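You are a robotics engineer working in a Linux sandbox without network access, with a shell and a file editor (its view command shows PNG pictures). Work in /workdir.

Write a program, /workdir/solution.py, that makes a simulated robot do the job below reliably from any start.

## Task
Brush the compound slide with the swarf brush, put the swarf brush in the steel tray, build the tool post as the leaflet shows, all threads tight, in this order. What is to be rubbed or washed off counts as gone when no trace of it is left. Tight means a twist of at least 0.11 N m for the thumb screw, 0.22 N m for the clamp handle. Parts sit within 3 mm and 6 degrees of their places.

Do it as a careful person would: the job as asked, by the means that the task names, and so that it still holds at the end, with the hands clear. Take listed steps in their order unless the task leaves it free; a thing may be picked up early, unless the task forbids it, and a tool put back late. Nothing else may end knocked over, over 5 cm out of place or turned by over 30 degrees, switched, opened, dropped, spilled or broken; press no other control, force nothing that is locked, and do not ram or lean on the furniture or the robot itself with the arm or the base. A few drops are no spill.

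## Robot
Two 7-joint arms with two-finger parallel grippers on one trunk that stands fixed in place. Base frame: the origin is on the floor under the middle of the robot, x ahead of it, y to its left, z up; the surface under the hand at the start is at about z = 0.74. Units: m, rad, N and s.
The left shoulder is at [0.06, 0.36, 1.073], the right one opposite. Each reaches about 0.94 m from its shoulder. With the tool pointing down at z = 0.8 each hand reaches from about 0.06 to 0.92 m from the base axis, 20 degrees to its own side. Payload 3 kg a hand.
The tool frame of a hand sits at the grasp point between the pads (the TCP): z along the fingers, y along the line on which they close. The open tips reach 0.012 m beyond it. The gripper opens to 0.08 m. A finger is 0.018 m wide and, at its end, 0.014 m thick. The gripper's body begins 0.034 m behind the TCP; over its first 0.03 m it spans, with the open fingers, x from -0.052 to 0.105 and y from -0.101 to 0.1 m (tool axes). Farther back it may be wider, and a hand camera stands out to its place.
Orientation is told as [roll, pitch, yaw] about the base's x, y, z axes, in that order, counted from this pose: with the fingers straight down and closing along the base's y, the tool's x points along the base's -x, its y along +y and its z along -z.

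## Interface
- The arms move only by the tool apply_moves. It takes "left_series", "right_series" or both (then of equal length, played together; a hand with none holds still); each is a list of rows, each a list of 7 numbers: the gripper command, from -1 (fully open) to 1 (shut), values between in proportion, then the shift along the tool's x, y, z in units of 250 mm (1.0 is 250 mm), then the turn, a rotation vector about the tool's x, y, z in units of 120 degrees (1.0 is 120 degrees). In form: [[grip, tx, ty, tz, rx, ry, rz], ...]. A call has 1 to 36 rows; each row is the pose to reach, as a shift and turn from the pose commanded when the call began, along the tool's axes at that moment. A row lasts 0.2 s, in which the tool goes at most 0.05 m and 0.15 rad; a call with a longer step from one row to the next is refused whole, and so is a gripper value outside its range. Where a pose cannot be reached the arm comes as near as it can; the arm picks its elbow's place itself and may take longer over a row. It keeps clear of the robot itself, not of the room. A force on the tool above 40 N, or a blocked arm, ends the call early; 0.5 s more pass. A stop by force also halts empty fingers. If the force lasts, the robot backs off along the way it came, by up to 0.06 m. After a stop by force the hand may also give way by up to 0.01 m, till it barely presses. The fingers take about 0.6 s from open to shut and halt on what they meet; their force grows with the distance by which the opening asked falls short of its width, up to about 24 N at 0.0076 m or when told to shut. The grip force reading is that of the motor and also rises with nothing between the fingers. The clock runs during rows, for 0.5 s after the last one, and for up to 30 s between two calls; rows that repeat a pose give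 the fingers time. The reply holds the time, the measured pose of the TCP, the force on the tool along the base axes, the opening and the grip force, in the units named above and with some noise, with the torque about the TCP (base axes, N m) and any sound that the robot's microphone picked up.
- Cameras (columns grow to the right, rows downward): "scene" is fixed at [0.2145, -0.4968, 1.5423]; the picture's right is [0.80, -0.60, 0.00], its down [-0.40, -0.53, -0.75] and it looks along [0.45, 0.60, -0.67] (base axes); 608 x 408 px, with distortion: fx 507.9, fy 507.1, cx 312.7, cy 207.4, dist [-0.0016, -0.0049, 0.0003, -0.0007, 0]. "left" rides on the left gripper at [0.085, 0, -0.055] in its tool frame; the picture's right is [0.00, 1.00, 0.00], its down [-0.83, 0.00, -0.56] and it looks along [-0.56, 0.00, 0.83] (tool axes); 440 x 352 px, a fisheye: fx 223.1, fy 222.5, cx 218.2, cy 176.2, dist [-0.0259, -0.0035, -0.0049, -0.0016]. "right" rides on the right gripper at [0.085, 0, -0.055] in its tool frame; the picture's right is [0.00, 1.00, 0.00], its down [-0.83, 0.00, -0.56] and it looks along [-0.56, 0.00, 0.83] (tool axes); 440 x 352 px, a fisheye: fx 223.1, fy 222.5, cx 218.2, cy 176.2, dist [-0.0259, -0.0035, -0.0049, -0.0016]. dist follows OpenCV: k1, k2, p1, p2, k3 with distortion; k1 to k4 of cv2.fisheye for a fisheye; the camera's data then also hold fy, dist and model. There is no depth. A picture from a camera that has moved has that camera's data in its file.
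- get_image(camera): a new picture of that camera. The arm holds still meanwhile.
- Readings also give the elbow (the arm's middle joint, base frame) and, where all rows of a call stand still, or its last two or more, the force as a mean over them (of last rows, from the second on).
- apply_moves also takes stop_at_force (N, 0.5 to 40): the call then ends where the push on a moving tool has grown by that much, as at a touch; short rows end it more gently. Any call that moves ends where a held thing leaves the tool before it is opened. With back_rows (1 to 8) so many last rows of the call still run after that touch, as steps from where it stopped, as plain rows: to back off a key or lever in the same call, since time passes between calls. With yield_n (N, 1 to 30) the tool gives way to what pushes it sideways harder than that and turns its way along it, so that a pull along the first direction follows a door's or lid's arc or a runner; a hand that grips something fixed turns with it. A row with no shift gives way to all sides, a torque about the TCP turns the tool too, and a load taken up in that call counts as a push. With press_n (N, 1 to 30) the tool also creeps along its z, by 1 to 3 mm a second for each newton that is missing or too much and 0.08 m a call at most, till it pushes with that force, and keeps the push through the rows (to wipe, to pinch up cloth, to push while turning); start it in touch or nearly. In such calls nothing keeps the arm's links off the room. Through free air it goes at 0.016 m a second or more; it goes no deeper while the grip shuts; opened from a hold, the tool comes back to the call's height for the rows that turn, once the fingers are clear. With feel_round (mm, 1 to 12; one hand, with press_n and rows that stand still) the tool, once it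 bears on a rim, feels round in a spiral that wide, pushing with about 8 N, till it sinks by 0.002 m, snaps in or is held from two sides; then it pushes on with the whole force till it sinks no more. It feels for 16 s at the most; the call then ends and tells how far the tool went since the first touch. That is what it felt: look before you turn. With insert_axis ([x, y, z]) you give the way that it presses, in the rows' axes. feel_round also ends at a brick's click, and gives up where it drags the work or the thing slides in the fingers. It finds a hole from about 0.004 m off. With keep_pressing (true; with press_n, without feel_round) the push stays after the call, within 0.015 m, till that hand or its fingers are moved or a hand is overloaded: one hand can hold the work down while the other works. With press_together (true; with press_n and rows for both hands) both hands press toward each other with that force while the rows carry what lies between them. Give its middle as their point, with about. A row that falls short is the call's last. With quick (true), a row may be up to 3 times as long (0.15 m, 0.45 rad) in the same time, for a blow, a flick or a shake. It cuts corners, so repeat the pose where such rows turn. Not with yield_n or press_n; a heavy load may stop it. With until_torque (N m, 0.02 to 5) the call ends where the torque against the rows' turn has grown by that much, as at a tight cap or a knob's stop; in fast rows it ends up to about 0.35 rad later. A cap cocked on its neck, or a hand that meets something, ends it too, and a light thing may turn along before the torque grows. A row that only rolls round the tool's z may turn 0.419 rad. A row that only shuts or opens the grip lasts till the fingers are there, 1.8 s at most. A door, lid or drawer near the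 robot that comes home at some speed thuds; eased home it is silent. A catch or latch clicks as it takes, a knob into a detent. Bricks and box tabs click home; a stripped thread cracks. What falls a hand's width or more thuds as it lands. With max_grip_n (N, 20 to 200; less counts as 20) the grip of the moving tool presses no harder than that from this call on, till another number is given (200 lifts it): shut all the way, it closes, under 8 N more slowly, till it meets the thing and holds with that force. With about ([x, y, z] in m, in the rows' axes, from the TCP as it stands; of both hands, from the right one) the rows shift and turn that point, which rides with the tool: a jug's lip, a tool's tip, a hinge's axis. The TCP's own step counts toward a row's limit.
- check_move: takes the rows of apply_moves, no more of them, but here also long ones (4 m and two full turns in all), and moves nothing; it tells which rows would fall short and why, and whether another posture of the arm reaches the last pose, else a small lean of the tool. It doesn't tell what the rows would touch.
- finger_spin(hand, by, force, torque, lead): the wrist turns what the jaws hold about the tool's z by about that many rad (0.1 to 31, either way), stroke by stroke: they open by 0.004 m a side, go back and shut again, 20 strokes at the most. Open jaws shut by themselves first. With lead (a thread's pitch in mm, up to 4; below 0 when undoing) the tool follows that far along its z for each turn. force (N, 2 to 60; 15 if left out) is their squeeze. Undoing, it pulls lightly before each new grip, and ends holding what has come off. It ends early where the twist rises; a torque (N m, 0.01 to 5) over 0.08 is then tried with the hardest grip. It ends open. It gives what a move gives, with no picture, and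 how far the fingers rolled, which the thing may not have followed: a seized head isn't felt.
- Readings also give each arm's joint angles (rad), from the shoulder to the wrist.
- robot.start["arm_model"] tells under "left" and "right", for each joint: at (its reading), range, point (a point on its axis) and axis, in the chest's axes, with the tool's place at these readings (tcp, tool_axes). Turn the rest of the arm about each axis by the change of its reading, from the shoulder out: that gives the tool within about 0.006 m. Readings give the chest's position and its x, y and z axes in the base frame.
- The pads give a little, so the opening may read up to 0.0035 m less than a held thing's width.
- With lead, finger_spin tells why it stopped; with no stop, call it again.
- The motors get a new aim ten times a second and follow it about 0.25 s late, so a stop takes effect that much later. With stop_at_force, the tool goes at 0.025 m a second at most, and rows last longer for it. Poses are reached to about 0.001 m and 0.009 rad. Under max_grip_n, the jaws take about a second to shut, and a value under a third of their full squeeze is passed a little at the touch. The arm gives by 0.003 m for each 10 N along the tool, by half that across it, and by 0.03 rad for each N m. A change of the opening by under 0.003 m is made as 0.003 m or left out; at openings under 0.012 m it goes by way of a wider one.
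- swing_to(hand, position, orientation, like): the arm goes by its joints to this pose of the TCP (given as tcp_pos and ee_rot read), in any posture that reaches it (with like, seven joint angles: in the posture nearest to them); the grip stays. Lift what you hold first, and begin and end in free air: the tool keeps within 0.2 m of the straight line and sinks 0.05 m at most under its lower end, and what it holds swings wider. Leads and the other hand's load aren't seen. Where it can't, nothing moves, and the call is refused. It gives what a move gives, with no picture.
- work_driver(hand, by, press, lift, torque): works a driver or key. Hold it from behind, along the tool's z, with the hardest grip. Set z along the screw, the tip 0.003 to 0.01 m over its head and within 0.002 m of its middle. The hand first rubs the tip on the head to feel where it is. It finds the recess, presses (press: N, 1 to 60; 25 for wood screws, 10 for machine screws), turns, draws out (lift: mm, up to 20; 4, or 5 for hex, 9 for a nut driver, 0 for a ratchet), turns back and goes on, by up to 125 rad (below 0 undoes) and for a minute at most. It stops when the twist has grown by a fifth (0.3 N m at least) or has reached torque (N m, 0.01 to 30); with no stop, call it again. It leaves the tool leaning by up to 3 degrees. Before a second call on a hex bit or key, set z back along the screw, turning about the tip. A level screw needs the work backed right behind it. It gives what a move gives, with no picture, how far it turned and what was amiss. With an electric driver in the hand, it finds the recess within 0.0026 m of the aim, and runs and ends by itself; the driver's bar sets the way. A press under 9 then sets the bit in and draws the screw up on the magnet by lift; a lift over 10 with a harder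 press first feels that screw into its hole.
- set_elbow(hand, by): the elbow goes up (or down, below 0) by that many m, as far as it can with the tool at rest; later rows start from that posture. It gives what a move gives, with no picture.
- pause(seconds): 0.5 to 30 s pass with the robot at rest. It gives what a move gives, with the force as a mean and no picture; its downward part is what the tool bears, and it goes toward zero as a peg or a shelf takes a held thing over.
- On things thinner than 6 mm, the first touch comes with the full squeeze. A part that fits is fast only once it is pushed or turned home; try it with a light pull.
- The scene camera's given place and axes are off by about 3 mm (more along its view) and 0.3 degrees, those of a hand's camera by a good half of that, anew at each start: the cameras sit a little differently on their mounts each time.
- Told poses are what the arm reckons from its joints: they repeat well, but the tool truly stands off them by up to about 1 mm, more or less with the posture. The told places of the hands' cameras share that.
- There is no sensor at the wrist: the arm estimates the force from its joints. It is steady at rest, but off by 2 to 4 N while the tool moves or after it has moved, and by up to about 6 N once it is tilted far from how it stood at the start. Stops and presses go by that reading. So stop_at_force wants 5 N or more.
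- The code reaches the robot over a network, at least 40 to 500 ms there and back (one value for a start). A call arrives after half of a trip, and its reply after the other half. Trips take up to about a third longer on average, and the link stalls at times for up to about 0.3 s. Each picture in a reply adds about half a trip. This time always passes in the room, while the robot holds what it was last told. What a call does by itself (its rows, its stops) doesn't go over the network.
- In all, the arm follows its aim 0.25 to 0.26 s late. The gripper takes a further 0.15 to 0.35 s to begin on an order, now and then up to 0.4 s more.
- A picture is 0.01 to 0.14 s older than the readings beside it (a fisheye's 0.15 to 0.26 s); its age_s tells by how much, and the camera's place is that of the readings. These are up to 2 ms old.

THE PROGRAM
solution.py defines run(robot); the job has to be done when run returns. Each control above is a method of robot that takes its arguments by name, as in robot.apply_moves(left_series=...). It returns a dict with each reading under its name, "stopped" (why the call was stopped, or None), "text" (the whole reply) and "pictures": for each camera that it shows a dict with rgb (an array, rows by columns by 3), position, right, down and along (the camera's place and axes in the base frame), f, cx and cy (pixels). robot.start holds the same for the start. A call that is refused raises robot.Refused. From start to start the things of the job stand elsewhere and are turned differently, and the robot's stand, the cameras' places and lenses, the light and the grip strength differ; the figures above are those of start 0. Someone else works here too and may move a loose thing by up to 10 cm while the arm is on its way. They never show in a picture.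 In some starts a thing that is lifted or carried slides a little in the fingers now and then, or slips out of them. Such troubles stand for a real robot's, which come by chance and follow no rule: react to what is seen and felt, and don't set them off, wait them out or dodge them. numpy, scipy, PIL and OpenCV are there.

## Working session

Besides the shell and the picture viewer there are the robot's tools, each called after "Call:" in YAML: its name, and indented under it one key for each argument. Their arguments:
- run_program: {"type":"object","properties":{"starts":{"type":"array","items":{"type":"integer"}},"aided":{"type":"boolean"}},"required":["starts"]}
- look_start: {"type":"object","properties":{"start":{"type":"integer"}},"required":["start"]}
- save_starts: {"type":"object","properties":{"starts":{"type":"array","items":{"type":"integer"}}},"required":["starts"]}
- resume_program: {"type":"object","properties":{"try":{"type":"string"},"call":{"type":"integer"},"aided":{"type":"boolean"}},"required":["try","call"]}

Start 0 reads:
time: 0.0
left_tcp_pos: [0.5836, 0.2826, 1.1617]
left_ee_rot: [0.0, -0.002, -0.002]
left_force: [0.0, 0.0, 0.1]
left_wrist_torque: [0.01, -0.01, 0.01]
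left_opening: 0.08
left_finger_force: 0.0
left_joint angles: [0.096, -0.105, 0.047, 1.958, 0.005, 1.288, 0.141]
left_elbow: [0.108, 0.351, 1.396]
right_tcp_pos: [0.5575, -0.1094, 1.2182]
right_ee_rot: [0.0, 0.0, 0.0]
right_force: [0.0, 0.1, 0.0]
right_wrist_torque: [-0.01, 0.0, 0.0]
right_opening: 0.08
right_finger_force: 0.1
right_joint angles: [0.382, -0.014, 0.084, 1.707, 0.002, 1.449, 0.466]
right_elbow: [0.1292, -0.3249, 1.3899]
chest position: [0.0001, -0.0001, 1.073]
chest axes: [[1.0, -0.0004, 0.0], [0.0004, 1.0, 0.0], [0.0, 0.0, 1.0]]
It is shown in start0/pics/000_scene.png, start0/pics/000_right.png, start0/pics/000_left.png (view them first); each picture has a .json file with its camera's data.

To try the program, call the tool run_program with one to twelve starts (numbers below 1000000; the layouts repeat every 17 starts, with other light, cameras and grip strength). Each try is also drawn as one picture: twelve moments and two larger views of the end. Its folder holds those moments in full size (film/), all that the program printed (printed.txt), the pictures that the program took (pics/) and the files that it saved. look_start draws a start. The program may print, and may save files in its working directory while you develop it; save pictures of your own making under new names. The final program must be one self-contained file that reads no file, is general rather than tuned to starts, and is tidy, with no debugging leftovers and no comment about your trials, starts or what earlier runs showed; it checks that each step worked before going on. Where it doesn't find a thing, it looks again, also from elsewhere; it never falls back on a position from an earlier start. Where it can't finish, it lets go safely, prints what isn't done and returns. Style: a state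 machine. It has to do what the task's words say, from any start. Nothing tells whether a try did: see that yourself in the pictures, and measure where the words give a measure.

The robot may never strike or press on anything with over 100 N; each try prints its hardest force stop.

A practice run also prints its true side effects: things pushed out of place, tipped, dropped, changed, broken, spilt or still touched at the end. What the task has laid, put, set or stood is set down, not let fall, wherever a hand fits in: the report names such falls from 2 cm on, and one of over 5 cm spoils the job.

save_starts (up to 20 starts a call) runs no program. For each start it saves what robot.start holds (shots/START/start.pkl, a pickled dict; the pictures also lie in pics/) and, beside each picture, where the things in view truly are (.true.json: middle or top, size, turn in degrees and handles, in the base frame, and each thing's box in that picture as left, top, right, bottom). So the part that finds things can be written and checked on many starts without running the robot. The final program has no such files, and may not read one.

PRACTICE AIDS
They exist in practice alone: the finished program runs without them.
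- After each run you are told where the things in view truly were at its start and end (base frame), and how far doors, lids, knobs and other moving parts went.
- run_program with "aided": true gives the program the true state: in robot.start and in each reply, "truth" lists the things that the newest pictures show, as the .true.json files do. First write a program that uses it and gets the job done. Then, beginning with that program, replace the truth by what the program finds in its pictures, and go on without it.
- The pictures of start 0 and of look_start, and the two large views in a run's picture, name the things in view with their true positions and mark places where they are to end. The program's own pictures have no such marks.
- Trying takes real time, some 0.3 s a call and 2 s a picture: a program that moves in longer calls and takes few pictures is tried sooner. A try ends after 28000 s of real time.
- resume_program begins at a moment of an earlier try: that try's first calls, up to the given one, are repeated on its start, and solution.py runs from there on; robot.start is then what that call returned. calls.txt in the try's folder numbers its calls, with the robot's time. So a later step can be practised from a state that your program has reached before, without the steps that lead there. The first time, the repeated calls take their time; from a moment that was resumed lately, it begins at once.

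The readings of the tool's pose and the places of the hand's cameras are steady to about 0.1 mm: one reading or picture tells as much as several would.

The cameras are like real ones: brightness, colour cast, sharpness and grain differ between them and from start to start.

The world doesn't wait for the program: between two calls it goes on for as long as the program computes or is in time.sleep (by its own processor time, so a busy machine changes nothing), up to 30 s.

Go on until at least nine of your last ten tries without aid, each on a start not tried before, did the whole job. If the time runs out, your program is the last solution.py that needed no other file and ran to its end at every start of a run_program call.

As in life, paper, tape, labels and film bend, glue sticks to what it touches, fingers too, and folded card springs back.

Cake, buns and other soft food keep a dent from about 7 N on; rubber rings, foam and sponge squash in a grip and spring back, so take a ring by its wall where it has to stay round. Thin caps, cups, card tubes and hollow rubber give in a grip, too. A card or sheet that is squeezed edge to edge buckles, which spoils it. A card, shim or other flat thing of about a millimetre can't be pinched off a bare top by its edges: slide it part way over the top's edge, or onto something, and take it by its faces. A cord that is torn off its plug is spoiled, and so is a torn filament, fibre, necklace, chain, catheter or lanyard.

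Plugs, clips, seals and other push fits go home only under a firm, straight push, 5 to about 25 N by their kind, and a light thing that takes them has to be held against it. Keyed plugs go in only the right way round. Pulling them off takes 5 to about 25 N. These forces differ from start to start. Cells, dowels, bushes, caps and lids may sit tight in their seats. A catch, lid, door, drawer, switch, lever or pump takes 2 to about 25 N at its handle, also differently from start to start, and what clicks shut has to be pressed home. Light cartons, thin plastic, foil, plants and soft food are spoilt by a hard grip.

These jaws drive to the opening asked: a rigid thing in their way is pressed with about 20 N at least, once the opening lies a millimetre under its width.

```bash
cd /workdir; ls -laR . | head -50; for f in start0/pics/*.json; do echo $f; cat $f; echo; done; nproc; free -g; python3 -c "import cv2, numpy, scipy; print(cv2.__version__, numpy.__version__, scipy.__version__)"
```

```text
.:
total 16
drwxr-xr-x  4 agent agent 4096 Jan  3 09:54 .
drwxr-xr-x 22 root  root  4096 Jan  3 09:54 ..
drwxr-xr-x  2 agent agent 4096 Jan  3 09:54 pics
drwxr-xr-x  3 agent agent 4096 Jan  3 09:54 start0

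./pics:
total 8
drwxr-xr-x 2 agent agent 4096 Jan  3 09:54 .
drwxr-xr-x 4 agent agent 4096 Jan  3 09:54 ..

./start0:
total 12
drwxr-xr-x 3 agent agent 4096 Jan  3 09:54 .
drwxr-xr-x 4 agent agent 4096 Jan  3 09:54 ..
drwxr-xr-x 2 agent agent 4096 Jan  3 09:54 pics

./start0/pics:
total 864
drwxr-xr-x 2 agent agent   4096 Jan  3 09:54 .
drwxr-xr-x 3 agent agent   4096 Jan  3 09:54 ..
-rw-r--r-- 1 agent agent    272 Jan  1  1970 000_left.json
-rw-r--r-- 1 agent agent 241310 Jan  1  1970 000_left.png
-rw-r--r-- 1 agent agent    272 Jan  1  1970 000_right.json
-rw-r--r-- 1 agent agent 220866 Jan  1  1970 000_right.png
-rw-r--r-- 1 agent agent    279 Jan  1  1970 000_scene.json
-rw-r--r-- 1 agent agent 401287 Jan  1  1970 000_scene.png
start0/pics/000_left.json
{"position": [0.4978, 0.283, 1.2159], "right": [0.0015, 1.0, -0.0005], "down": [0.8264, -0.001, 0.563], "along": [0.563, -0.0013, -0.8264], "f": 223.1, "cx": 218.2, "cy": 176.2, "fy": 222.5, "dist": [-0.0259, -0.0035, -0.0049, -0.0016], "model": "fisheye", "age_s": 0.217}
start0/pics/000_right.json
{"position": [0.4728, -0.1106, 1.272], "right": [0.0001, 1.0, -0.0], "down": [0.8269, -0.0001, 0.5624], "along": [0.5624, -0.0001, -0.8269], "f": 223.1, "cx": 218.2, "cy": 176.2, "fy": 222.5, "dist": [-0.0259, -0.0035, -0.0049, -0.0016], "model": "fisheye", "age_s": 0.22}
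start0/pics/000_scene.json
{"position": [0.2145, -0.4968, 1.5423], "right": [0.7983, -0.6023, 0.0], "down": [-0.4008, -0.5312, -0.7464], "along": [0.4496, 0.5959, -0.6654], "f": 507.9, "cx": 312.7, "cy": 207.4, "fy": 507.1, "dist": [-0.0016, -0.0049, 0.0003, -0.0007, 0], "model": "radial", "age_s": 0.086}
2
               total        used        free      shared  buff/cache   available
Mem:               3           0           3           0           0           3
Swap:              0           0           0
4.12.0 2.3.5 1.16.1
```

View /workdir/start0/pics/000_scene.png

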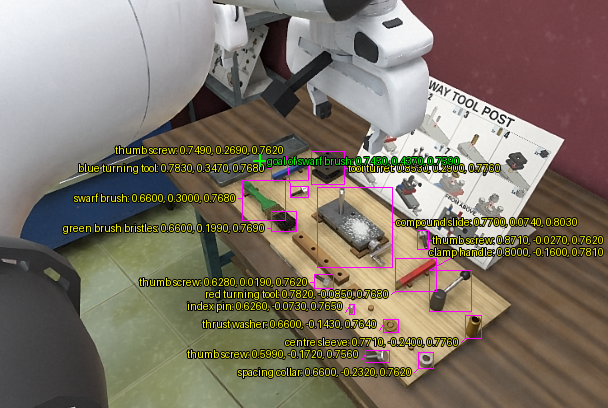

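View /workdir/start0/pics/000_right.png

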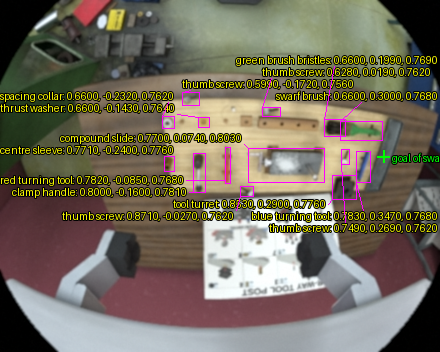

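View /workdir/start0/pics/000_left.png

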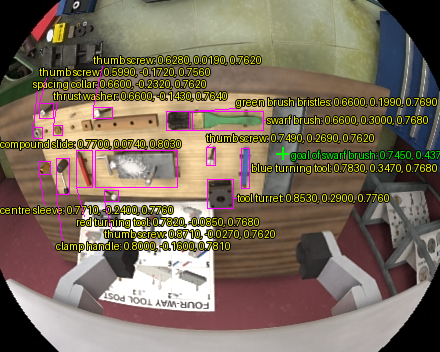

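Call:
save_starts:
  starts: [0,1,2,3,4,5,6,7,8,9,10,11,12,13,14,15,16]

```text
shots/0: start.pkl, pics/000_scene.true.json, pics/000_right.true.json, pics/000_left.true.json
shots/1: start.pkl, pics/000_scene.true.json, pics/000_right.true.json, pics/000_left.true.json
shots/2: start.pkl, pics/000_scene.true.json, pics/000_right.true.json, pics/000_left.true.json
shots/3: start.pkl, pics/000_scene.true.json, pics/000_right.true.json, pics/000_left.true.json
shots/4: start.pkl, pics/000_scene.true.json, pics/000_right.true.json, pics/000_left.true.json
shots/5: start.pkl, pics/000_scene.true.json, pics/000_right.true.json, pics/000_left.true.json
shots/6: start.pkl, pics/000_scene.true.json, pics/000_right.true.json, pics/000_left.true.json
shots/7: start.pkl, pics/000_scene.true.json, pics/000_right.true.json, pics/000_left.true.json
shots/8: start.pkl, pics/000_scene.true.json, pics/000_right.true.json, pics/000_left.true.json
shots/9: start.pkl, pics/000_scene.true.json, pics/000_right.true.json, pics/000_left.true.json
shots/10: start.pkl, pics/000_scene.true.json, pics/000_right.true.json, pics/000_left.true.json
shots/11: start.pkl, pics/000_scene.true.json, pics/000_right.true.json, pics/000_left.true.json
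shots/12: start.pkl, pics/000_scene.true.json, pics/000_right.true.json, pics/000_left.true.json
shots/13: start.pkl, pics/000_scene.true.json, pics/000_right.true.json, pics/000_left.true.json
shots/14: start.pkl, pics/000_scene.true.json, pics/000_right.true.json, pics/000_left.true.json
shots/15: start.pkl, pics/000_scene.true.json, pics/000_right.true.json, pics/000_left.true.json
shots/16: start.pkl, pics/000_scene.true.json, pics/000_right.true.json, pics/000_left.true.json
```

Call:
look_start:
  start: 1

```text
time: 0.0
left_tcp_pos: [0.483, 0.2844, 1.1611]
left_ee_rot: [0.0, 0.0, -0.003]
left_force: [-0.1, 0.0, -0.1]
left_wrist_torque: [0.0, -0.01, 0.0]
left_opening: 0.08
left_finger_force: 0.1
left_joint angles: [0.063, -0.412, 0.098, 2.262, 0.04, 1.29, 0.14]
left_elbow: [0.0092, 0.3549, 1.395]
right_tcp_pos: [0.5835, -0.1569, 1.1176]
right_ee_rot: [0.0, 0.0, 0.0]
right_force: [0.1, 0.1, 0.1]
right_wrist_torque: [-0.01, 0.02, 0.01]
right_opening: 0.08
right_finger_force: 0.1
right_joint angles: [0.3, 0.01, 0.072, 1.934, -0.002, 1.197, 0.372]
right_elbow: [0.14, -0.3291, 1.388]
chest position: [0.0, -0.0001, 1.073]
chest axes: [[1.0, -0.0004, 0.0], [0.0004, 1.0, 0.0], [0.0, 0.0, 1.0]]
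pictures: runs/002_start1/pics/000_scene.png, runs/002_start1/pics/000_right.png, runs/002_start1/pics/000_left.png
```

```bash
cd /workdir; ls -R shots/0 runs; cat shots/0/pics/000_scene.true.json; echo; python3 -c "
import pickle
s=pickle.load(open('shots/0/start.pkl','rb'))
for k,v in s.items():
    if k=='pictures':
        for c,p in v.items(): print(c,{a:(b if a!='rgb' else b.shape) for a,b in p.items()})
    else: print(k,repr(v))
"; pip list 2>/dev/null
```

```text
runs:
002_start1

runs/002_start1:
pics

runs/002_start1/pics:
000_left.json
000_left.png
000_right.json
000_right.png
000_scene.json
000_scene.png

shots/0:
pics
start.pkl

shots/0/pics:
000_left.json
000_left.png
000_left.true.json
000_right.json
000_right.png
000_right.true.json
000_scene.json
000_scene.png
000_scene.true.json
{"time_s": 0.0, "things": [{"name": "swarf brush", "centre": [0.66, 0.3, 0.768], "size": [0.153, 0.039, 0.014], "yaw": -90.0, "tilt": 1, "foot_top_z": [0.761, 0.776], "box": [242, 180, 285, 220]}, {"name": "compound slide", "centre": [0.77, 0.074, 0.803], "size": [0.211, 0.07, 0.097], "yaw": -90.0, "tilt": 0, "foot_top_z": [0.755, 0.852], "box": [317, 187, 392, 267]}, {"name": "post tray", "top": [0.745, 0.437, 0.759], "size": [0.068, 0.266], "yaw": -90.0}, {"name": "index pin", "centre": [0.626, -0.073, 0.765], "size": [0.008, 0.008, 0.021], "yaw": -56.0, "tilt": 0, "foot_top_z": [0.755, 0.776], "box": [349, 304, 354, 314]}, {"name": "centre sleeve", "centre": [0.771, -0.24, 0.776], "size": [0.02, 0.02, 0.042], "yaw": 130.0, "tilt": 0, "foot_top_z": [0.755, 0.796], "box": [465, 315, 481, 338]}, {"name": "tool turret", "centre": [0.853, 0.29, 0.776], "size": [0.058, 0.058, 0.042], "yaw": -174.0, "tilt": 0, "foot_top_z": [0.755, 0.797], "box": [311, 151, 344, 184]}, {"name":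 "blue turning tool", "centre": [0.783, 0.347, 0.768], "size": [0.012, 0.11, 0.012], "yaw": -90.0, "tilt": 0, "foot_top_z": [0.762, 0.774], "box": [271, 159, 308, 180]}, {"name": "red turning tool", "centre": [0.782, -0.085, 0.768], "size": [0.012, 0.11, 0.012], "yaw": 90.0, "tilt": 0, "foot_top_z": [0.762, 0.774], "box": [395, 258, 436, 291]}, {"name": "thrust washer", "centre": [0.66, -0.143, 0.764], "size": [0.026, 0.026, 0.004], "yaw": -90.0, "tilt": 0, "foot_top_z": [0.762, 0.766], "box": [383, 319, 398, 332]}, {"name": "spacing collar", "centre": [0.66, -0.232, 0.762], "size": [0.024, 0.024, 0.014], "yaw": -120.0, "tilt": 0, "foot_top_z": [0.755, 0.769], "box": [418, 352, 433, 368]}, {"name": "thumb screw", "centre": [0.871, -0.027, 0.762], "size": [0.018, 0.018, 0.042], "yaw": -71.0, "tilt": 80, "foot_top_z": [0.748, 0.776], "box": [417, 230, 428, 249]}, {"name": "thumb screw", "centre": [0.599, -0.172, 0.756], "size": [0.018, 0.018, 0.042], "yaw": 123.0, "tilt": 51, "foot_top_z": [0.735, 0.776], "box": [365, 350, 389, 362]}, {"name": "thumb screw", "centre": [0.628, 0.019, 0.762], "size": [0.018, 0.018, 0.042], "yaw": 149.0, "tilt": 80, "foot_top_z": [0.748, 0.776], "box": [314, 274, 333, 288]}, {"name": "thumb screw", "centre": [0.749, 0.269, 0.762], "size": [0.018, 0.018, 0.042], "yaw": 117.0, "tilt": 80, "foot_top_z": [0.748, 0.776], "box": [290, 186, 308, 197]}, {"name": "clamp handle", "centre": [0.8, -0.16, 0.781], "size": [0.094, 0.028, 0.054], "yaw": 0.0, "tilt": 4, "foot_top_z": [0.75, 0.811], "box": [429, 270, 471, 311]}, {"name": "green brush bristles", "centre": [0.66, 0.199, 0.769], "moves": "turns", "axis": [1.0, 0.0, 0.0], "pivot": [0.66, 0.224, 0.769], "now": 0.6, "shut_open": [0.0, 50.0], "box": [271, 211, 296, 231]}]}
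stopped None
text 'time: 0.0\nleft_tcp_pos: [0.5836, 0.2826, 1.1617]\nleft_ee_rot: [0.0, -0.002, -0.002]\nleft_force: [0.0, 0.0, 0.1]\nleft_wrist_torque: [0.01, -0.01, 0.01]\nleft_opening: 0.08\nleft_finger_force: 0.0\nleft_joint angles: [0.096, -0.105, 0.047, 1.958, 0.005, 1.288, 0.141]\nleft_elbow: [0.108, 0.351, 1.396]\nright_tcp_pos: [0.5575, -0.1094, 1.2182]\nright_ee_rot: [0.0, 0.0, 0.0]\nright_force: [0.0, 0.1, 0.0]\nright_wrist_torque: [-0.01, 0.0, 0.0]\nright_opening: 0.08\nright_finger_force: 0.1\nright_joint angles: [0.382, -0.014, 0.084, 1.707, 0.002, 1.449, 0.466]\nright_elbow: [0.1292, -0.3249, 1.3899]\nchest position: [0.0001, -0.0001, 1.073]\nchest axes: [[1.0, -0.0004, 0.0], [0.0004, 1.0, 0.0], [0.0, 0.0, 1.0]]'
time 0.0
left_tcp_pos [0.5836, 0.2826, 1.1617]
left_ee_rot [0.0, -0.002, -0.002]
left_force [0.0, 0.0, 0.1]
left_wrist_torque [0.01, -0.01, 0.01]
left_opening 0.08
left_finger_force 0.0
left_joint angles [0.096, -0.105, 0.047, 1.958, 0.005, 1.288, 0.141]
left_elbow [0.108, 0.351, 1.396]
right_tcp_pos [0.5575, -0.1094, 1.2182]
right_ee_rot [0.0, 0.0, 0.0]
right_force [0.0, 0.1, 0.0]
right_wrist_torque [-0.01, 0.0, 0.0]
right_opening 0.08
right_finger_force 0.1
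right_joint angles [0.382, -0.014, 0.084, 1.707, 0.002, 1.449, 0.466]
right_elbow [0.1292, -0.3249, 1.3899]
chest position [0.0001, -0.0001, 1.073]
chest axes [[1.0, -0.0004, 0.0], [0.0004, 1.0, 0.0], [0.0, 0.0, 1.0]]
scene {'position': array([ 0.2145, -0.4968,  1.5423]), 'right': array([ 0.7983, -0.6023,  0.    ]), 'down': array([-0.4008, -0.5312, -0.7464]), 'along': array([ 0.4496,  0.5959, -0.6654]), 'f': 507.9, 'cx': 312.7, 'cy': 207.4, 'fy': 507.1, 'dist': array([-0.0016, -0.0049,  0.0003, -0.0007,  0.    ]), 'model': 'radial', 'age_s': 0.086, 'rgb': (408, 608, 3)}
right {'position': array([ 0.4728, -0.1106,  1.272 ]), 'right': array([ 1.e-04,  1.e+00, -0.e+00]), 'down': array([ 8.269e-01, -1.000e-04,  5.624e-01]), 'along': array([ 5.624e-01, -1.000e-04, -8.269e-01]), 'f': 223.1, 'cx': 218.2, 'cy': 176.2, 'fy': 222.5, 'dist': array([-0.0259, -0.0035, -0.0049, -0.0016]), 'model': 'fisheye', 'age_s': 0.22, 'rgb': (352, 440, 3)}
left {'position': array([0.4978, 0.283 , 1.2159]), 'right': array([ 1.5e-03,  1.0e+00, -5.0e-04]), 'down': array([ 0.8264, -0.001 ,  0.563 ]), 'along': array([ 0.563 , -0.0013, -0.8264]), 'f': 223.1, 'cx': 218.2, 'cy': 176.2, 'fy': 222.5, 'dist': array([-0.0259, -0.0035, -0.0049, -0.0016]), 'model': 'fisheye', 'age_s': 0.217, 'rgb': (352, 440, 3)}
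arm_model {'left': {'at': [0.09652, -0.10507, 0.04765, 1.95756, 0.00541, 1.28788, 0.1419], 'range': [[-2.86234, 2.86234], [-1.72788, 1.72788], [-2.86234, 2.86234], [0.10472, 3.03687], [-2.86234, 2.86234], [-0.57596, 3.12414], [-3.64774, 2.07694]], 'point': [[0.06, 0.36, 0.0], [0.06, 0.36, 0.0], [0.027, 0.3632, 0.3143], [0.1082, 0.3514, 0.3229], [0.496, 0.2954, 0.2954], [0.496, 0.2954, 0.2954], [0.5832, 0.2828, 0.1885]], 'axis': [[0.0, 0.0, -1.0], [0.0964, 0.9953, 0.0], [0.1044, -0.0101, -0.9945], [0.1434, 0.9897, 0.005], [-0.9508, 0.1363, 0.2781], [0.1419, 0.9899, -0.0001], [-0.0011, 0.0003, 1.0]], 'slides': [False, False, False, False, False, False, False], 'tcp': [0.5833, 0.2828, 0.0885], 'tool_axes': [[-1.0, 0.0005, -0.0011], [0.0005, 1.0, -0.0003], [0.0011, -0.0003, -1.0]]}, 'right': {'at': [0.38275, -0.01414, 0.08343, 1.70693, 0.00122, 1.4488, 0.4653], 'range': [[-2.86234, 2.86234], [-1.72788, 1.72788], [-2.86234, 2.86234], [0.10472, 3.03687], [-2.86234, 2.86234], [-0.57596, 3.12414], [-3.64774, 2.07694]], 'point': [[0.06, -0.36, 0.0], [0.06, -0.36, 0.0], [0.0558, -0.3617, 0.316], [0.1295, -0.3246, 0.3171], [0.4789, -0.1487, 0.3523], [0.4789, -0.1487, 0.3523], [0.5576, -0.1092, 0.2453]], 'axis': [[0.0, 0.0, 1.0], [-0.3735, 0.9276, 0.0], [-0.0132, -0.0053, 0.9999], [-0.4495, 0.8933, -0.0012], [0.8867, 0.446, -0.1217], [-0.4494, 0.8933, 0.0], [0.0001, 0.0001, -1.0]], 'slides': [False, False, False, False, False, False, False], 'tcp': [0.5576, -0.1092, 0.1453], 'tool_axes': [[-1.0, -0.0008, -0.0001], [-0.0008, 1.0, 0.0001], [0.0001, 0.0001, -1.0]]}}
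```

View /workdir/runs/002_start1/pics/000_scene.png

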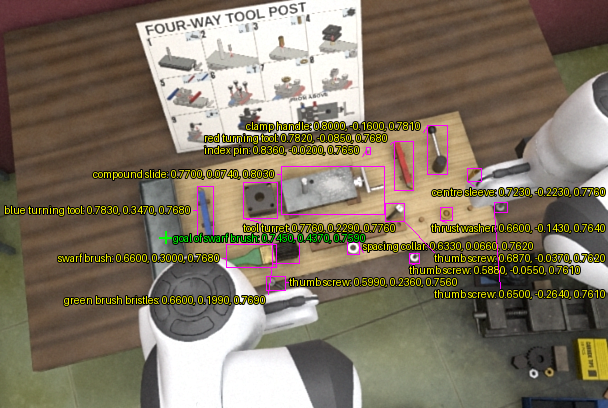

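```bash
cd /workdir; mkdir -p tools view; cat > tools/truth.py <<'E'
import json,sys
def things(s):
    out=[]
    for c in ['scene','left','right']:
        for t in json.load(open(f'/workdir/shots/{s}/pics/000_{c}.true.json'))['things']:
            k=(t['name'],tuple(t.get('centre',t.get('top'))))
            if k not in [(a['name'],tuple(a.get('centre',a.get('top')))) for a in out]: out.append(t)
    return out
if __name__=='__main__':
    names={}
    for s in range(17):
        for t in things(s):
            names.setdefault(t['name'],[]).append((s,t))
    for n,l in names.items():
        print(n)
        for s,t in l: print('  ',s,t.get('centre',t.get('top')),t.get('size'),t.get('yaw'),t.get('tilt'))
E
python3 tools/truth.py
```

```text
swarf brush
   0 [0.66, 0.3, 0.768] [0.153, 0.039, 0.014] -90.0 1
   1 [0.66, 0.3, 0.768] [0.153, 0.039, 0.014] -90.0 1
   2 [0.66, 0.25, 0.768] [0.153, 0.039, 0.014] -90.0 1
   3 [0.66, 0.15, 0.768] [0.153, 0.039, 0.014] -90.0 1
   4 [0.66, 0.3, 0.768] [0.153, 0.039, 0.014] -90.0 1
   5 [0.66, 0.3, 0.768] [0.153, 0.039, 0.014] -90.0 1
   6 [0.66, 0.3, 0.768] [0.153, 0.039, 0.014] -90.0 1
   7 [0.66, 0.3, 0.768] [0.153, 0.039, 0.014] -90.0 1
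   8 [0.66, 0.301, 0.768] [0.153, 0.039, 0.014] -90.0 1
   9 [0.66, 0.2, 0.768] [0.153, 0.039, 0.014] -90.0 1
   10 [0.66, 0.301, 0.768] [0.153, 0.039, 0.014] -90.0 1
   11 [0.66, 0.15, 0.768] [0.153, 0.039, 0.014] -90.0 1
   12 [0.66, 0.2, 0.768] [0.153, 0.039, 0.014] -90.0 1
   13 [0.66, 0.25, 0.768] [0.153, 0.039, 0.014] -90.0 1
   14 [0.66, 0.301, 0.768] [0.153, 0.039, 0.014] -90.0 1
   15 [0.66, 0.25, 0.768] [0.153, 0.039, 0.014] -90.0 1
   16 [0.66, 0.301, 0.768] [0.153, 0.039, 0.014] -90.0 1
compound slide
   0 [0.77, 0.074, 0.803] [0.211, 0.07, 0.097] -90.0 0
   1 [0.77, 0.074, 0.803] [0.211, 0.07, 0.097] -90.0 0
   2 [0.77, 0.024, 0.803] [0.211, 0.07, 0.097] -90.0 0
   3 [0.77, -0.076, 0.803] [0.211, 0.07, 0.097] -90.0 0
   4 [0.77, 0.074, 0.803] [0.211, 0.07, 0.097] -90.0 0
   5 [0.77, 0.074, 0.803] [0.211, 0.07, 0.097] -90.0 0
   6 [0.785, 0.097, 0.803] [0.211, 0.07, 0.097] -145.0 0
   7 [0.77, 0.074, 0.803] [0.211, 0.07, 0.097] -90.0 0
   8 [0.77, 0.074, 0.803] [0.211, 0.07, 0.097] -90.0 0
   9 [0.77, -0.026, 0.803] [0.211, 0.07, 0.097] -90.0 0
   10 [0.77, 0.074, 0.803] [0.211, 0.07, 0.097] -90.0 0
   11 [0.77, -0.076, 0.803] [0.211, 0.07, 0.097] -90.0 0
   12 [0.77, -0.026, 0.803] [0.211, 0.07, 0.097] -90.0 0
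   13 [0.77, 0.024, 0.803] [0.211, 0.07, 0.097] -90.0 0
   14 [0.77, 0.074, 0.803] [0.211, 0.07, 0.097] -90.0 0
   15 [0.77, 0.024, 0.803] [0.211, 0.07, 0.097] -90.0 0
   16 [0.77, 0.074, 0.803] [0.211, 0.07, 0.097] -90.0 0
post tray
   0 [0.745, 0.437, 0.759] [0.068, 0.266] -90.0 None
   1 [0.745, 0.437, 0.759] [0.068, 0.266] -90.0 None
   2 [0.745, 0.387, 0.759] [0.068, 0.266] -90.0 None
   3 [0.745, 0.287, 0.759] [0.068, 0.266] -90.0 None
   4 [0.745, 0.437, 0.759] [0.068, 0.266] -90.0 None
   5 [0.745, 0.437, 0.759] [0.068, 0.266] -90.0 None
   6 [0.745, 0.437, 0.759] [0.068, 0.266] -90.0 None
   7 [0.745, 0.437, 0.759] [0.068, 0.266] -90.0 None
   8 [0.745, 0.437, 0.759] [0.068, 0.266] -90.0 None
   9 [0.745, 0.337, 0.759] [0.068, 0.266] -90.0 None
   10 [0.745, 0.437, 0.759] [0.068, 0.266] -90.0 None
   11 [0.745, 0.287, 0.759] [0.068, 0.266] -90.0 None
   12 [0.745, 0.337, 0.759] [0.068, 0.266] -90.0 None
   13 [0.745, 0.387, 0.759] [0.068, 0.266] -90.0 None
   14 [0.745, 0.437, 0.759] [0.068, 0.266] -90.0 None
   15 [0.745, 0.387, 0.759] [0.068, 0.266] -90.0 None
   16 [0.745, 0.437, 0.759] [0.068, 0.266] -90.0 None
index pin
   0 [0.626, -0.073, 0.765] [0.008, 0.008, 0.021] -56.0 0
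   1 [0.836, -0.02, 0.765] [0.008, 0.008, 0.021] -174.0 0
   2 [0.594, 0.004, 0.744] [0.008, 0.008, 0.021] 93.0 90
   4 [0.607, -0.069, 0.765] [0.008, 0.008, 0.021] -82.0 0
   6 [0.881, -0.05, 0.765] [0.008, 0.008, 0.021] -95.0 0
   8 [0.748, -0.122, 0.765] [0.008, 0.008, 0.021] -149.0 0
   9 [0.843, -0.322, 0.765] [0.008, 0.008, 0.021] 153.0 0
   10 [0.62, 0.201, 0.765] [0.008, 0.008, 0.021] -140.0 0
   11 [0.607, 0.037, 0.765] [0.008, 0.008, 0.021] 22.0 0
   12 [0.684, -0.193, 0.765] [0.008, 0.008, 0.021] 108.0 0
   15 [0.615, -0.263, 0.765] [0.008, 0.008, 0.021] 137.0 0
   16 [0.865, 0.079, 0.765] [0.008, 0.008, 0.021] 151.0 0
centre sleeve
   0 [0.771, -0.24, 0.776] [0.02, 0.02, 0.042] 130.0 0
   1 [0.723, -0.223, 0.776] [0.02, 0.02, 0.042] -140.0 0
   2 [0.686, -0.04, 0.776] [0.02, 0.02, 0.042] 49.0 0
   3 [0.756, -0.368, 0.776] [0.02, 0.02, 0.042] -51.0 0
   4 [0.762, -0.231, 0.776] [0.02, 0.02, 0.042] 25.0 0
   5 [0.874, 0.077, 0.776] [0.02, 0.02, 0.042] -131.0 0
   6 [0.634, -0.258, 0.761] [0.02, 0.02, 0.042] 60.0 0
   7 [0.757, -0.262, 0.761] [0.02, 0.02, 0.042] 4.0 0
   8 [0.58, -0.197, 0.75] [0.02, 0.02, 0.042] -90.0 90
   9 [0.875, -0.291, 0.776] [0.02, 0.02, 0.042] 111.0 0
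   10 [0.792, -0.241, 0.776] [0.02, 0.02, 0.042] 86.0 0
   11 [0.606, -0.378, 0.776] [0.02, 0.02, 0.042] 134.0 0
   12 [0.622, 0.07, 0.776] [0.02, 0.02, 0.042] 160.0 0
   13 [0.688, -0.293, 0.776] [0.02, 0.02, 0.042] -72.0 0
   14 [0.783, -0.242, 0.776] [0.02, 0.02, 0.042] -121.0 0
   15 [0.816, -0.288, 0.776] [0.02, 0.02, 0.042] 109.0 0
   16 [0.617, -0.049, 0.776] [0.02, 0.02, 0.042] -61.0 0
tool turret
   0 [0.853, 0.29, 0.776] [0.058, 0.058, 0.042] -174.0 0
   1 [0.776, 0.229, 0.776] [0.058, 0.058, 0.042] -3.0 0
   2 [0.738, 0.215, 0.776] [0.058, 0.058, 0.042] -154.0 0
   3 [0.736, 0.08, 0.776] [0.058, 0.058, 0.042] -175.0 0
   4 [0.828, 0.268, 0.776] [0.058, 0.058, 0.042] 60.0 0
   5 [0.851, 0.245, 0.776] [0.058, 0.058, 0.042] -26.0 0
   6 [0.849, 0.268, 0.776] [0.058, 0.058, 0.042] 169.0 0
   7 [0.822, 0.267, 0.776] [0.058, 0.058, 0.042] 87.0 0
   8 [0.813, 0.269, 0.776] [0.058, 0.058, 0.042] 171.0 0
   9 [0.775, 0.16, 0.776] [0.058, 0.058, 0.042] -90.0 0
   10 [0.845, 0.282, 0.776] [0.058, 0.058, 0.042] 5.0 0
   11 [0.849, 0.101, 0.776] [0.058, 0.058, 0.042] -142.0 0
   12 [0.84, 0.181, 0.776] [0.058, 0.058, 0.042] -54.0 0
   13 [0.58, 0.014, 0.77] [0.058, 0.058, 0.042] -111.0 15
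   14 [0.764, 0.255, 0.776] [0.058, 0.058, 0.042] -60.0 0
   15 [0.736, 0.205, 0.776] [0.058, 0.058, 0.042] 10.0 0
   16 [0.736, 0.268, 0.776] [0.058, 0.058, 0.042] -93.0 0
blue turning tool
   0 [0.783, 0.347, 0.768] [0.012, 0.11, 0.012] -90.0 0
   1 [0.783, 0.347, 0.768] [0.012, 0.11, 0.012] -90.0 0
   2 [0.783, 0.297, 0.768] [0.012, 0.11, 0.012] -90.0 0
   3 [0.783, 0.197, 0.768] [0.012, 0.11, 0.012] -90.0 0
   4 [0.783, 0.347, 0.768] [0.012, 0.11, 0.012] -90.0 0
   5 [0.783, 0.347, 0.768] [0.012, 0.11, 0.012] -90.0 0
   6 [0.783, 0.347, 0.768] [0.012, 0.11, 0.012] -90.0 0
   7 [0.783, 0.347, 0.768] [0.012, 0.11, 0.012] -90.0 0
   8 [0.783, 0.347, 0.768] [0.012, 0.11, 0.012] -90.0 0
   9 [0.783, 0.247, 0.768] [0.012, 0.11, 0.012] -90.0 0
   10 [0.783, 0.347, 0.768] [0.012, 0.11, 0.012] -90.0 0
   11 [0.783, 0.197, 0.768] [0.012, 0.11, 0.012] -90.0 0
   12 [0.783, 0.247, 0.768] [0.012, 0.11, 0.012] -90.0 0
   13 [0.783, 0.297, 0.768] [0.012, 0.11, 0.012] -90.0 0
   14 [0.783, 0.347, 0.768] [0.012, 0.11, 0.012] -90.0 0
   15 [0.783, 0.297, 0.768] [0.012, 0.11, 0.012] -90.0 0
   16 [0.783, 0.347, 0.768] [0.012, 0.11, 0.012] -90.0 0
red turning tool
   0 [0.782, -0.085, 0.768] [0.012, 0.11, 0.012] 90.0 0
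   1 [0.782, -0.085, 0.768] [0.012, 0.11, 0.012] 90.0 0
   2 [0.782, -0.135, 0.768] [0.012, 0.11, 0.012] 90.0 0
   3 [0.782, -0.235, 0.768] [0.012, 0.11, 0.012] 90.0 0
   4 [0.782, -0.085, 0.768] [0.012, 0.11, 0.012] 90.0 0
   5 [0.782, -0.085, 0.768] [0.012, 0.11, 0.012] 90.0 0
   6 [0.782, -0.085, 0.768] [0.012, 0.11, 0.012] 90.0 0
   7 [0.782, -0.085, 0.768] [0.012, 0.11, 0.012] 90.0 0
   8 [0.782, -0.085, 0.768] [0.012, 0.11, 0.012] 90.0 0
   9 [0.782, -0.185, 0.768] [0.012, 0.11, 0.012] 90.0 0
   10 [0.782, -0.085, 0.768] [0.012, 0.11, 0.012] 90.0 0
   11 [0.782, -0.235, 0.768] [0.012, 0.11, 0.012] 90.0 0
   12 [0.782, -0.185, 0.768] [0.012, 0.11, 0.012] 90.0 0
   13 [0.782, -0.135, 0.768] [0.012, 0.11, 0.012] 90.0 0
   14 [0.782, -0.085, 0.768] [0.012, 0.11, 0.012] 90.0 0
   15 [0.782, -0.135, 0.768] [0.012, 0.11, 0.012] 90.0 0
   16 [0.782, -0.085, 0.768] [0.012, 0.11, 0.012] 90.0 0
thrust washer
   0 [0.66, -0.143, 0.764] [0.026, 0.026, 0.004] -90.0 0
   1 [0.66, -0.143, 0.764] [0.026, 0.026, 0.004] -90.0 0
   2 [0.66, -0.193, 0.764] [0.026, 0.026, 0.004] -90.0 0
   3 [0.66, -0.293, 0.764] [0.026, 0.026, 0.004] -90.0 0
   4 [0.66, -0.143, 0.764] [0.026, 0.026, 0.004] -90.0 0
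   5 [0.66, -0.143, 0.764] [0.026, 0.026, 0.004] -90.0 0
   6 [0.66, -0.143, 0.764] [0.026, 0.026, 0.004] -90.0 0
   7 [0.66, -0.143, 0.764] [0.026, 0.026, 0.004] -90.0 0
   8 [0.66, -0.143, 0.764] [0.026, 0.026, 0.004] -90.0 0
   9 [0.66, -0.243, 0.764] [0.026, 0.026, 0.004] -90.0 0
   10 [0.66, -0.143, 0.764] [0.026, 0.026, 0.004] -90.0 0
   11 [0.66, -0.293, 0.764] [0.026, 0.026, 0.004] -90.0 0
   12 [0.66, -0.243, 0.764] [0.026, 0.026, 0.004] -90.0 0
   13 [0.66, -0.193, 0.764] [0.026, 0.026, 0.004] -90.0 0
   14 [0.66, -0.143, 0.764] [0.026, 0.026, 0.004] -90.0 0
   15 [0.66, -0.193, 0.764] [0.026, 0.026, 0.004] -90.0 0
   16 [0.66, -0.143, 0.764] [0.026, 0.026, 0.004] -90.0 0
spacing collar
   0 [0.66, -0.232, 0.762] [0.024, 0.024, 0.014] -120.0 0
   1 [0.633, 0.066, 0.762] [0.024, 0.024, 0.014] -155.0 0
   2 [0.611, -0.209, 0.762] [0.024, 0.024, 0.014] 166.0 0
   3 [0.856, -0.084, 0.762] [0.024, 0.024, 0.014] -163.0 0
   4 [0.876, -0.15, 0.762] [0.024, 0.024, 0.014] -64.0 0
   5 [0.708, 0.011, 0.762] [0.024, 0.024, 0.014] 6.0 0
   6 [0.587, 0.054, 0.752] [0.024, 0.024, 0.014] 90.0 90
   7 [0.621, -0.228, 0.762] [0.024, 0.024, 0.014] 20.0 0
   8 [0.624, 0.025, 0.762] [0.024, 0.024, 0.014] -83.0 0
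   9 [0.759, -0.357, 0.753] [0.024, 0.024, 0.014] -125.0 44
   10 [0.62, -0.037, 0.762] [0.024, 0.024, 0.014] 103.0 0
   11 [0.573, -0.147, 0.747] [0.024, 0.024, 0.014] -24.0 180
   12 [0.592, -0.168, 0.747] [0.024, 0.024, 0.014] 166.0 0
   13 [0.879, -0.225, 0.762] [0.024, 0.024, 0.014] 154.0 0
   14 [0.672, -0.263, 0.752] [0.024, 0.024, 0.014] -1.0 90
   15 [0.711, -0.331, 0.747] [0.024, 0.024, 0.014] 110.0 180
   16 [0.684, -0.28, 0.747] [0.024, 0.024, 0.014] -8.0 180
thumb screw
   0 [0.871, -0.027, 0.762] [0.018, 0.018, 0.042] -71.0 80
   0 [0.599, -0.172, 0.756] [0.018, 0.018, 0.042] 123.0 51
   0 [0.628, 0.019, 0.762] [0.018, 0.018, 0.042] 149.0 80
   0 [0.749, 0.269, 0.762] [0.018, 0.018, 0.042] 117.0 80
   1 [0.687, -0.037, 0.762] [0.018, 0.018, 0.042] 168.0 80
   1 [0.599, 0.236, 0.756] [0.018, 0.018, 0.042] 173.0 50
   1 [0.588, -0.055, 0.761] [0.018, 0.018, 0.042] 149.0 180
   1 [0.65, -0.264, 0.761] [0.018, 0.018, 0.042] 166.0 180
   2 [0.599, -0.158, 0.756] [0.018, 0.018, 0.042] -152.0 51
   2 [0.711, -0.301, 0.756] [0.018, 0.018, 0.042] -65.0 51
   2 [0.632, -0.249, 0.762] [0.018, 0.018, 0.042] -136.0 80
   2 [0.721, -0.189, 0.762] [0.018, 0.018, 0.042] 3.0 80
   3 [0.876, -0.22, 0.762] [0.018, 0.018, 0.042] -24.0 80
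   3 [0.864, -0.142, 0.762] [0.018, 0.018, 0.042] -77.0 80
   3 [0.663, 0.011, 0.762] [0.018, 0.018, 0.042] -49.0 80
   3 [0.624, -0.047, 0.762] [0.018, 0.018, 0.042] -21.0 80
   4 [0.611, -0.167, 0.761] [0.018, 0.018, 0.042] 165.0 73
   4 [0.6, -0.103, 0.756] [0.018, 0.018, 0.042] -169.0 51
   4 [0.715, 0.255, 0.762] [0.018, 0.018, 0.042] -90.0 80
   4 [0.59, 0.12, 0.747] [0.018, 0.018, 0.042] 147.0 80
   5 [0.597, 0.018, 0.755] [0.018, 0.018, 0.042] 175.0 111
   5 [0.589, -0.182, 0.747] [0.018, 0.018, 0.042] -146.0 80
   5 [0.717, -0.114, 0.762] [0.018, 0.018, 0.042] -142.0 80
   5 [0.857, -0.303, 0.747] [0.018, 0.018, 0.042] 58.0 80
   6 [0.558, 0.098, 0.747] [0.018, 0.018, 0.042] 10.0 80
   6 [0.699, -0.075, 0.762] [0.018, 0.018, 0.042] 40.0 80
   6 [0.694, -0.191, 0.762] [0.018, 0.018, 0.042] -157.0 80
   6 [0.594, 0.272, 0.755] [0.018, 0.018, 0.042] 179.0 110
   7 [0.843, 0.029, 0.762] [0.018, 0.018, 0.042] -50.0 80
   7 [0.597, 0.314, 0.755] [0.018, 0.018, 0.042] 164.0 109
   7 [0.576, 0.09, 0.747] [0.018, 0.018, 0.042] 152.0 80
   7 [0.617, 0.006, 0.762] [0.018, 0.018, 0.042] 104.0 80
   8 [0.868, -0.08, 0.762] [0.018, 0.018, 0.042] 24.0 80
   8 [0.597, 0.363, 0.756] [0.018, 0.018, 0.042] 163.0 51
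   8 [0.577, 0.253, 0.747] [0.018, 0.018, 0.042] 57.0 80
   8 [0.829, 0.008, 0.762] [0.018, 0.018, 0.042] 42.0 80
   9 [0.573, 0.012, 0.747] [0.018, 0.018, 0.042] 169.0 80
   9 [0.625, -0.155, 0.762] [0.018, 0.018, 0.042] -156.0 80
   9 [0.679, -0.177, 0.762] [0.018, 0.018, 0.042] -165.0 80
   9 [0.839, 0.143, 0.762] [0.018, 0.018, 0.042] -56.0 80
   10 [0.836, 0.004, 0.762] [0.018, 0.018, 0.042] -8.0 80
   10 [0.749, -0.053, 0.762] [0.018, 0.018, 0.042] 149.0 80
   10 [0.727, 0.275, 0.762] [0.018, 0.018, 0.042] 95.0 80
   10 [0.717, -0.143, 0.762] [0.018, 0.018, 0.042] 131.0 80
   11 [0.85, -0.111, 0.762] [0.018, 0.018, 0.042] -25.0 80
   11 [0.609, -0.288, 0.761] [0.018, 0.018, 0.042] -166.0 75
   11 [0.799, -0.291, 0.762] [0.018, 0.018, 0.042] 153.0 80
   11 [0.686, -0.196, 0.762] [0.018, 0.018, 0.042] 19.0 80
   12 [0.615, 0.031, 0.762] [0.018, 0.018, 0.042] -139.0 80
   12 [0.596, 0.178, 0.756] [0.018, 0.018, 0.042] 159.0 111
   12 [0.614, -0.132, 0.761] [0.018, 0.018, 0.042] -166.0 76
   12 [0.708, -0.24, 0.762] [0.018, 0.018, 0.042] 27.0 80
   13 [0.669, -0.125, 0.762] [0.018, 0.018, 0.042] -147.0 80
   13 [0.871, -0.077, 0.762] [0.018, 0.018, 0.042] -85.0 80
   13 [0.735, 0.23, 0.762] [0.018, 0.018, 0.042] -158.0 80
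   13 [0.589, 0.239, 0.747] [0.018, 0.018, 0.042] -170.0 80
   14 [0.867, 0.364, 0.762] [0.018, 0.018, 0.042] -123.0 80
   14 [0.603, 0.074, 0.758] [0.018, 0.018, 0.042] 147.0 61
   14 [0.855, 0.198, 0.762] [0.018, 0.018, 0.042] 12.0 80
   14 [0.681, -0.006, 0.762] [0.018, 0.018, 0.042] -104.0 80
   15 [0.824, -0.2, 0.762] [0.018, 0.018, 0.042] -163.0 80
   15 [0.843, 0.195, 0.762] [0.018, 0.018, 0.042] -31.0 80
   15 [0.599, 0.106, 0.756] [0.018, 0.018, 0.042] 154.0 51
   15 [0.715, -0.23, 0.762] [0.018, 0.018, 0.042] -27.0 80
   16 [0.834, 0.25, 0.762] [0.018, 0.018, 0.042] 94.0 80
   16 [0.563, -0.065, 0.747] [0.018, 0.018, 0.042] -45.0 80
   16 [0.706, -0.022, 0.762] [0.018, 0.018, 0.042] -60.0 80
   16 [0.811, -0.209, 0.762] [0.018, 0.018, 0.042] -137.0 80
clamp handle
   0 [0.8, -0.16, 0.781] [0.094, 0.028, 0.054] 0.0 4
   1 [0.8, -0.16, 0.781] [0.094, 0.028, 0.054] 0.0 4
   2 [0.8, -0.21, 0.781] [0.094, 0.028, 0.054] 0.0 4
   3 [0.8, -0.31, 0.781] [0.094, 0.028, 0.054] 0.0 4
   4 [0.8, -0.16, 0.781] [0.094, 0.028, 0.054] 0.0 4
   5 [0.8, -0.16, 0.781] [0.094, 0.028, 0.054] 0.0 4
   6 [0.8, -0.16, 0.781] [0.094, 0.028, 0.054] 0.0 4
   7 [0.815, -0.246, 0.761] [0.094, 0.028, 0.054] 122.0 91
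   8 [0.8, -0.16, 0.781] [0.094, 0.028, 0.054] 0.0 4
   9 [0.8, -0.26, 0.781] [0.094, 0.028, 0.054] 0.0 4
   10 [0.8, -0.16, 0.781] [0.094, 0.028, 0.054] 0.0 4
   11 [0.796, -0.404, 0.76] [0.094, 0.028, 0.054] 165.0 92
   12 [0.8, -0.26, 0.781] [0.094, 0.028, 0.054] 0.0 4
   13 [0.594, -0.164, 0.759] [0.094, 0.028, 0.054] 79.0 95
   14 [0.8, -0.16, 0.781] [0.094, 0.028, 0.054] 0.0 4
   15 [0.595, -0.046, 0.759] [0.094, 0.028, 0.054] 78.0 90
   16 [0.8, -0.16, 0.781] [0.094, 0.028, 0.054] 0.0 4
green brush bristles
   0 [0.66, 0.199, 0.769] None None None
   1 [0.66, 0.199, 0.769] None None None
   3 [0.66, 0.049, 0.769] None None None
   5 [0.66, 0.199, 0.769] None None None
   6 [0.66, 0.199, 0.769] None None None
   7 [0.66, 0.199, 0.769] None None None
   8 [0.66, 0.199, 0.769] None None None
   9 [0.66, 0.099, 0.769] None None None
   16 [0.66, 0.199, 0.769] None None None
steel tray
   3 [0.745, 0.287, 0.764] [0.074, 0.272, 0.018] -90.0 0
   4 [0.745, 0.437, 0.764] [0.074, 0.272, 0.018] -90.0 0
   11 [0.745, 0.287, 0.764] [0.074, 0.272, 0.018] -90.0 0
   15 [0.745, 0.387, 0.764] [0.074, 0.272, 0.018] -90.0 0
```

```bash
cd /workdir; python3 -c "
import pickle,cv2,numpy as np
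ims=[]
for s in range(17):
    d=pickle.load(open(f'shots/{s}/start.pkl','rb'))
    p=d['pictures']['scene']
    print(s,p['position'],p['along'],p['f'],p['rgb'].shape,d['left_tcp_pos'],d['right_tcp_pos'],d['chest position'],d['pictures']['left']['f'],d['pictures']['left']['rgb'].shape)
    im=cv2.resize(p['rgb'][:,:,::-1],(608,408)).copy(); cv2.putText(im,str(s),(5,25),0,1,(0,255,255),2); ims.append(im)
ims.append(ims[0]*0)
cv2.imwrite('view/a.png',np.vstack([np.hstack(ims[i*3:i*3+3]) for i in range(3)]))
cv2.imwrite('view/b.png',np.vstack([np.hstack(ims[i*3:i*3+3]) for i in range(3,6)]))
"
```

```text
0 [ 0.2145 -0.4968  1.5423] [ 0.4496  0.5959 -0.6654] 507.9 (408, 608, 3) [0.5836, 0.2826, 1.1617] [0.5575, -0.1094, 1.2182] [0.0001, -0.0001, 1.073] 223.1 (352, 440, 3)
1 [0.3993 0.2037 1.8851] [ 0.2886 -0.0681 -0.955 ] 558.3 (408, 608, 3) [0.483, 0.2844, 1.1611] [0.5835, -0.1569, 1.1176] [0.0, -0.0001, 1.073] 223.1 (352, 440, 3)
2 [0.4343 0.6737 1.6287] [ 0.2978 -0.5771 -0.7605] 443.3 (408, 608, 3) [0.4475, 0.253, 1.1888] [0.5049, -0.1926, 1.2018] [-0.0001, -0.0001, 1.0729] 223.1 (352, 440, 3)
3 [0.4945 0.5309 1.6986] [ 0.2132 -0.5308 -0.8202] 477.6 (408, 608, 3) [0.5204, 0.1901, 1.1244] [0.5641, -0.2254, 1.1738] [0.0, 0.0001, 1.0731] 223.1 (352, 440, 3)
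4 [0.3852 0.1318 1.8723] [ 0.2991  0.0073 -0.9542] 558.3 (408, 608, 3) [0.5557, 0.4249, 1.1667] [0.5496, -0.1528, 1.1744] [0.0, -0.0, 1.0728] 223.1 (352, 440, 3)
5 [0.3618 1.1216 1.6841] [ 0.2789 -0.7434 -0.6079] 558.3 (408, 608, 3) [0.4755, 0.2464, 1.1743] [0.5143, -0.078, 1.1378] [0.0, 0.0, 1.0729] 223.1 (352, 440, 3)
6 [ 0.2878 -0.6146  1.4672] [ 0.364   0.7138 -0.5983] 450.1 (408, 608, 3) [0.5528, 0.3274, 1.176] [0.6467, -0.1678, 1.2122] [-0.0, 0.0001, 1.0731] 223.1 (352, 440, 3)
7 [ 0.4202 -0.8604  1.8234] [ 0.2076  0.6889 -0.6945] 558.3 (408, 608, 3) [0.4658, 0.3144, 1.1148] [0.5362, -0.0958, 1.1798] [0.0001, 0.0, 1.073] 223.1 (352, 440, 3)
8 [0.4202 0.2064 1.857 ] [ 0.2982 -0.0406 -0.9536] 558.3 (408, 608, 3) [0.4116, 0.3139, 1.1145] [0.5025, -0.1151, 1.1153] [-0.0001, 0.0, 1.073] 223.1 (352, 440, 3)
9 [0.4339 0.0928 1.8934] [ 0.2203 -0.0596 -0.9736] 553.4 (408, 608, 3) [0.6262, 0.2342, 1.1664] [0.5616, -0.216, 1.121] [0.0002, 0.0002, 1.0731] 223.1 (352, 440, 3)
10 [0.3377 0.82   1.4779] [ 0.414  -0.6906 -0.5931] 445.8 (408, 608, 3) [0.4944, 0.3257, 1.2149] [0.6578, -0.1092, 1.1379] [-0.0001, 0.0, 1.0731] 223.1 (352, 440, 3)
11 [0.1976 0.5422 1.52  ] [ 0.5293 -0.5244 -0.667 ] 558.3 (408, 608, 3) [0.6259, 0.3072, 1.177] [0.6432, -0.2482, 1.1639] [-0.0, 0.0001, 1.073] 223.1 (352, 440, 3)
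12 [-0.0459 -0.7815  1.582 ] [ 0.5874  0.599  -0.5442] 558.3 (408, 608, 3) [0.5519, 0.2987, 1.1968] [0.6126, -0.2185, 1.1752] [0.0, 0.0, 1.0729] 223.1 (352, 440, 3)
13 [0.4567 0.1682 1.8759] [ 0.2385 -0.0575 -0.9694] 515.0 (408, 608, 3) [0.5575, 0.4028, 1.191] [0.586, -0.1891, 1.1243] [-0.0001, -0.0, 1.073] 223.1 (352, 440, 3)
14 [0.3961 0.921  1.9338] [ 0.2395 -0.5637 -0.7905] 558.3 (408, 608, 3) [0.465, 0.3775, 1.1478] [0.5683, -0.1117, 1.2103] [0.0001, -0.0001, 1.0728] 223.1 (352, 440, 3)
15 [0.31   0.1009 1.848 ] [ 0.3847 -0.007  -0.923 ] 558.3 (408, 608, 3) [0.5789, 0.3456, 1.1479] [0.6456, -0.1538, 1.1435] [0.0001, -0.0001, 1.073] 223.1 (352, 440, 3)
16 [ 0.1543 -0.4728  1.5331] [ 0.5381  0.5214 -0.6623] 558.3 (408, 608, 3) [0.5014, 0.2587, 1.1765] [0.5384, -0.1193, 1.1955] [-0.0, 0.0001, 1.073] 223.1 (352, 440, 3)
```

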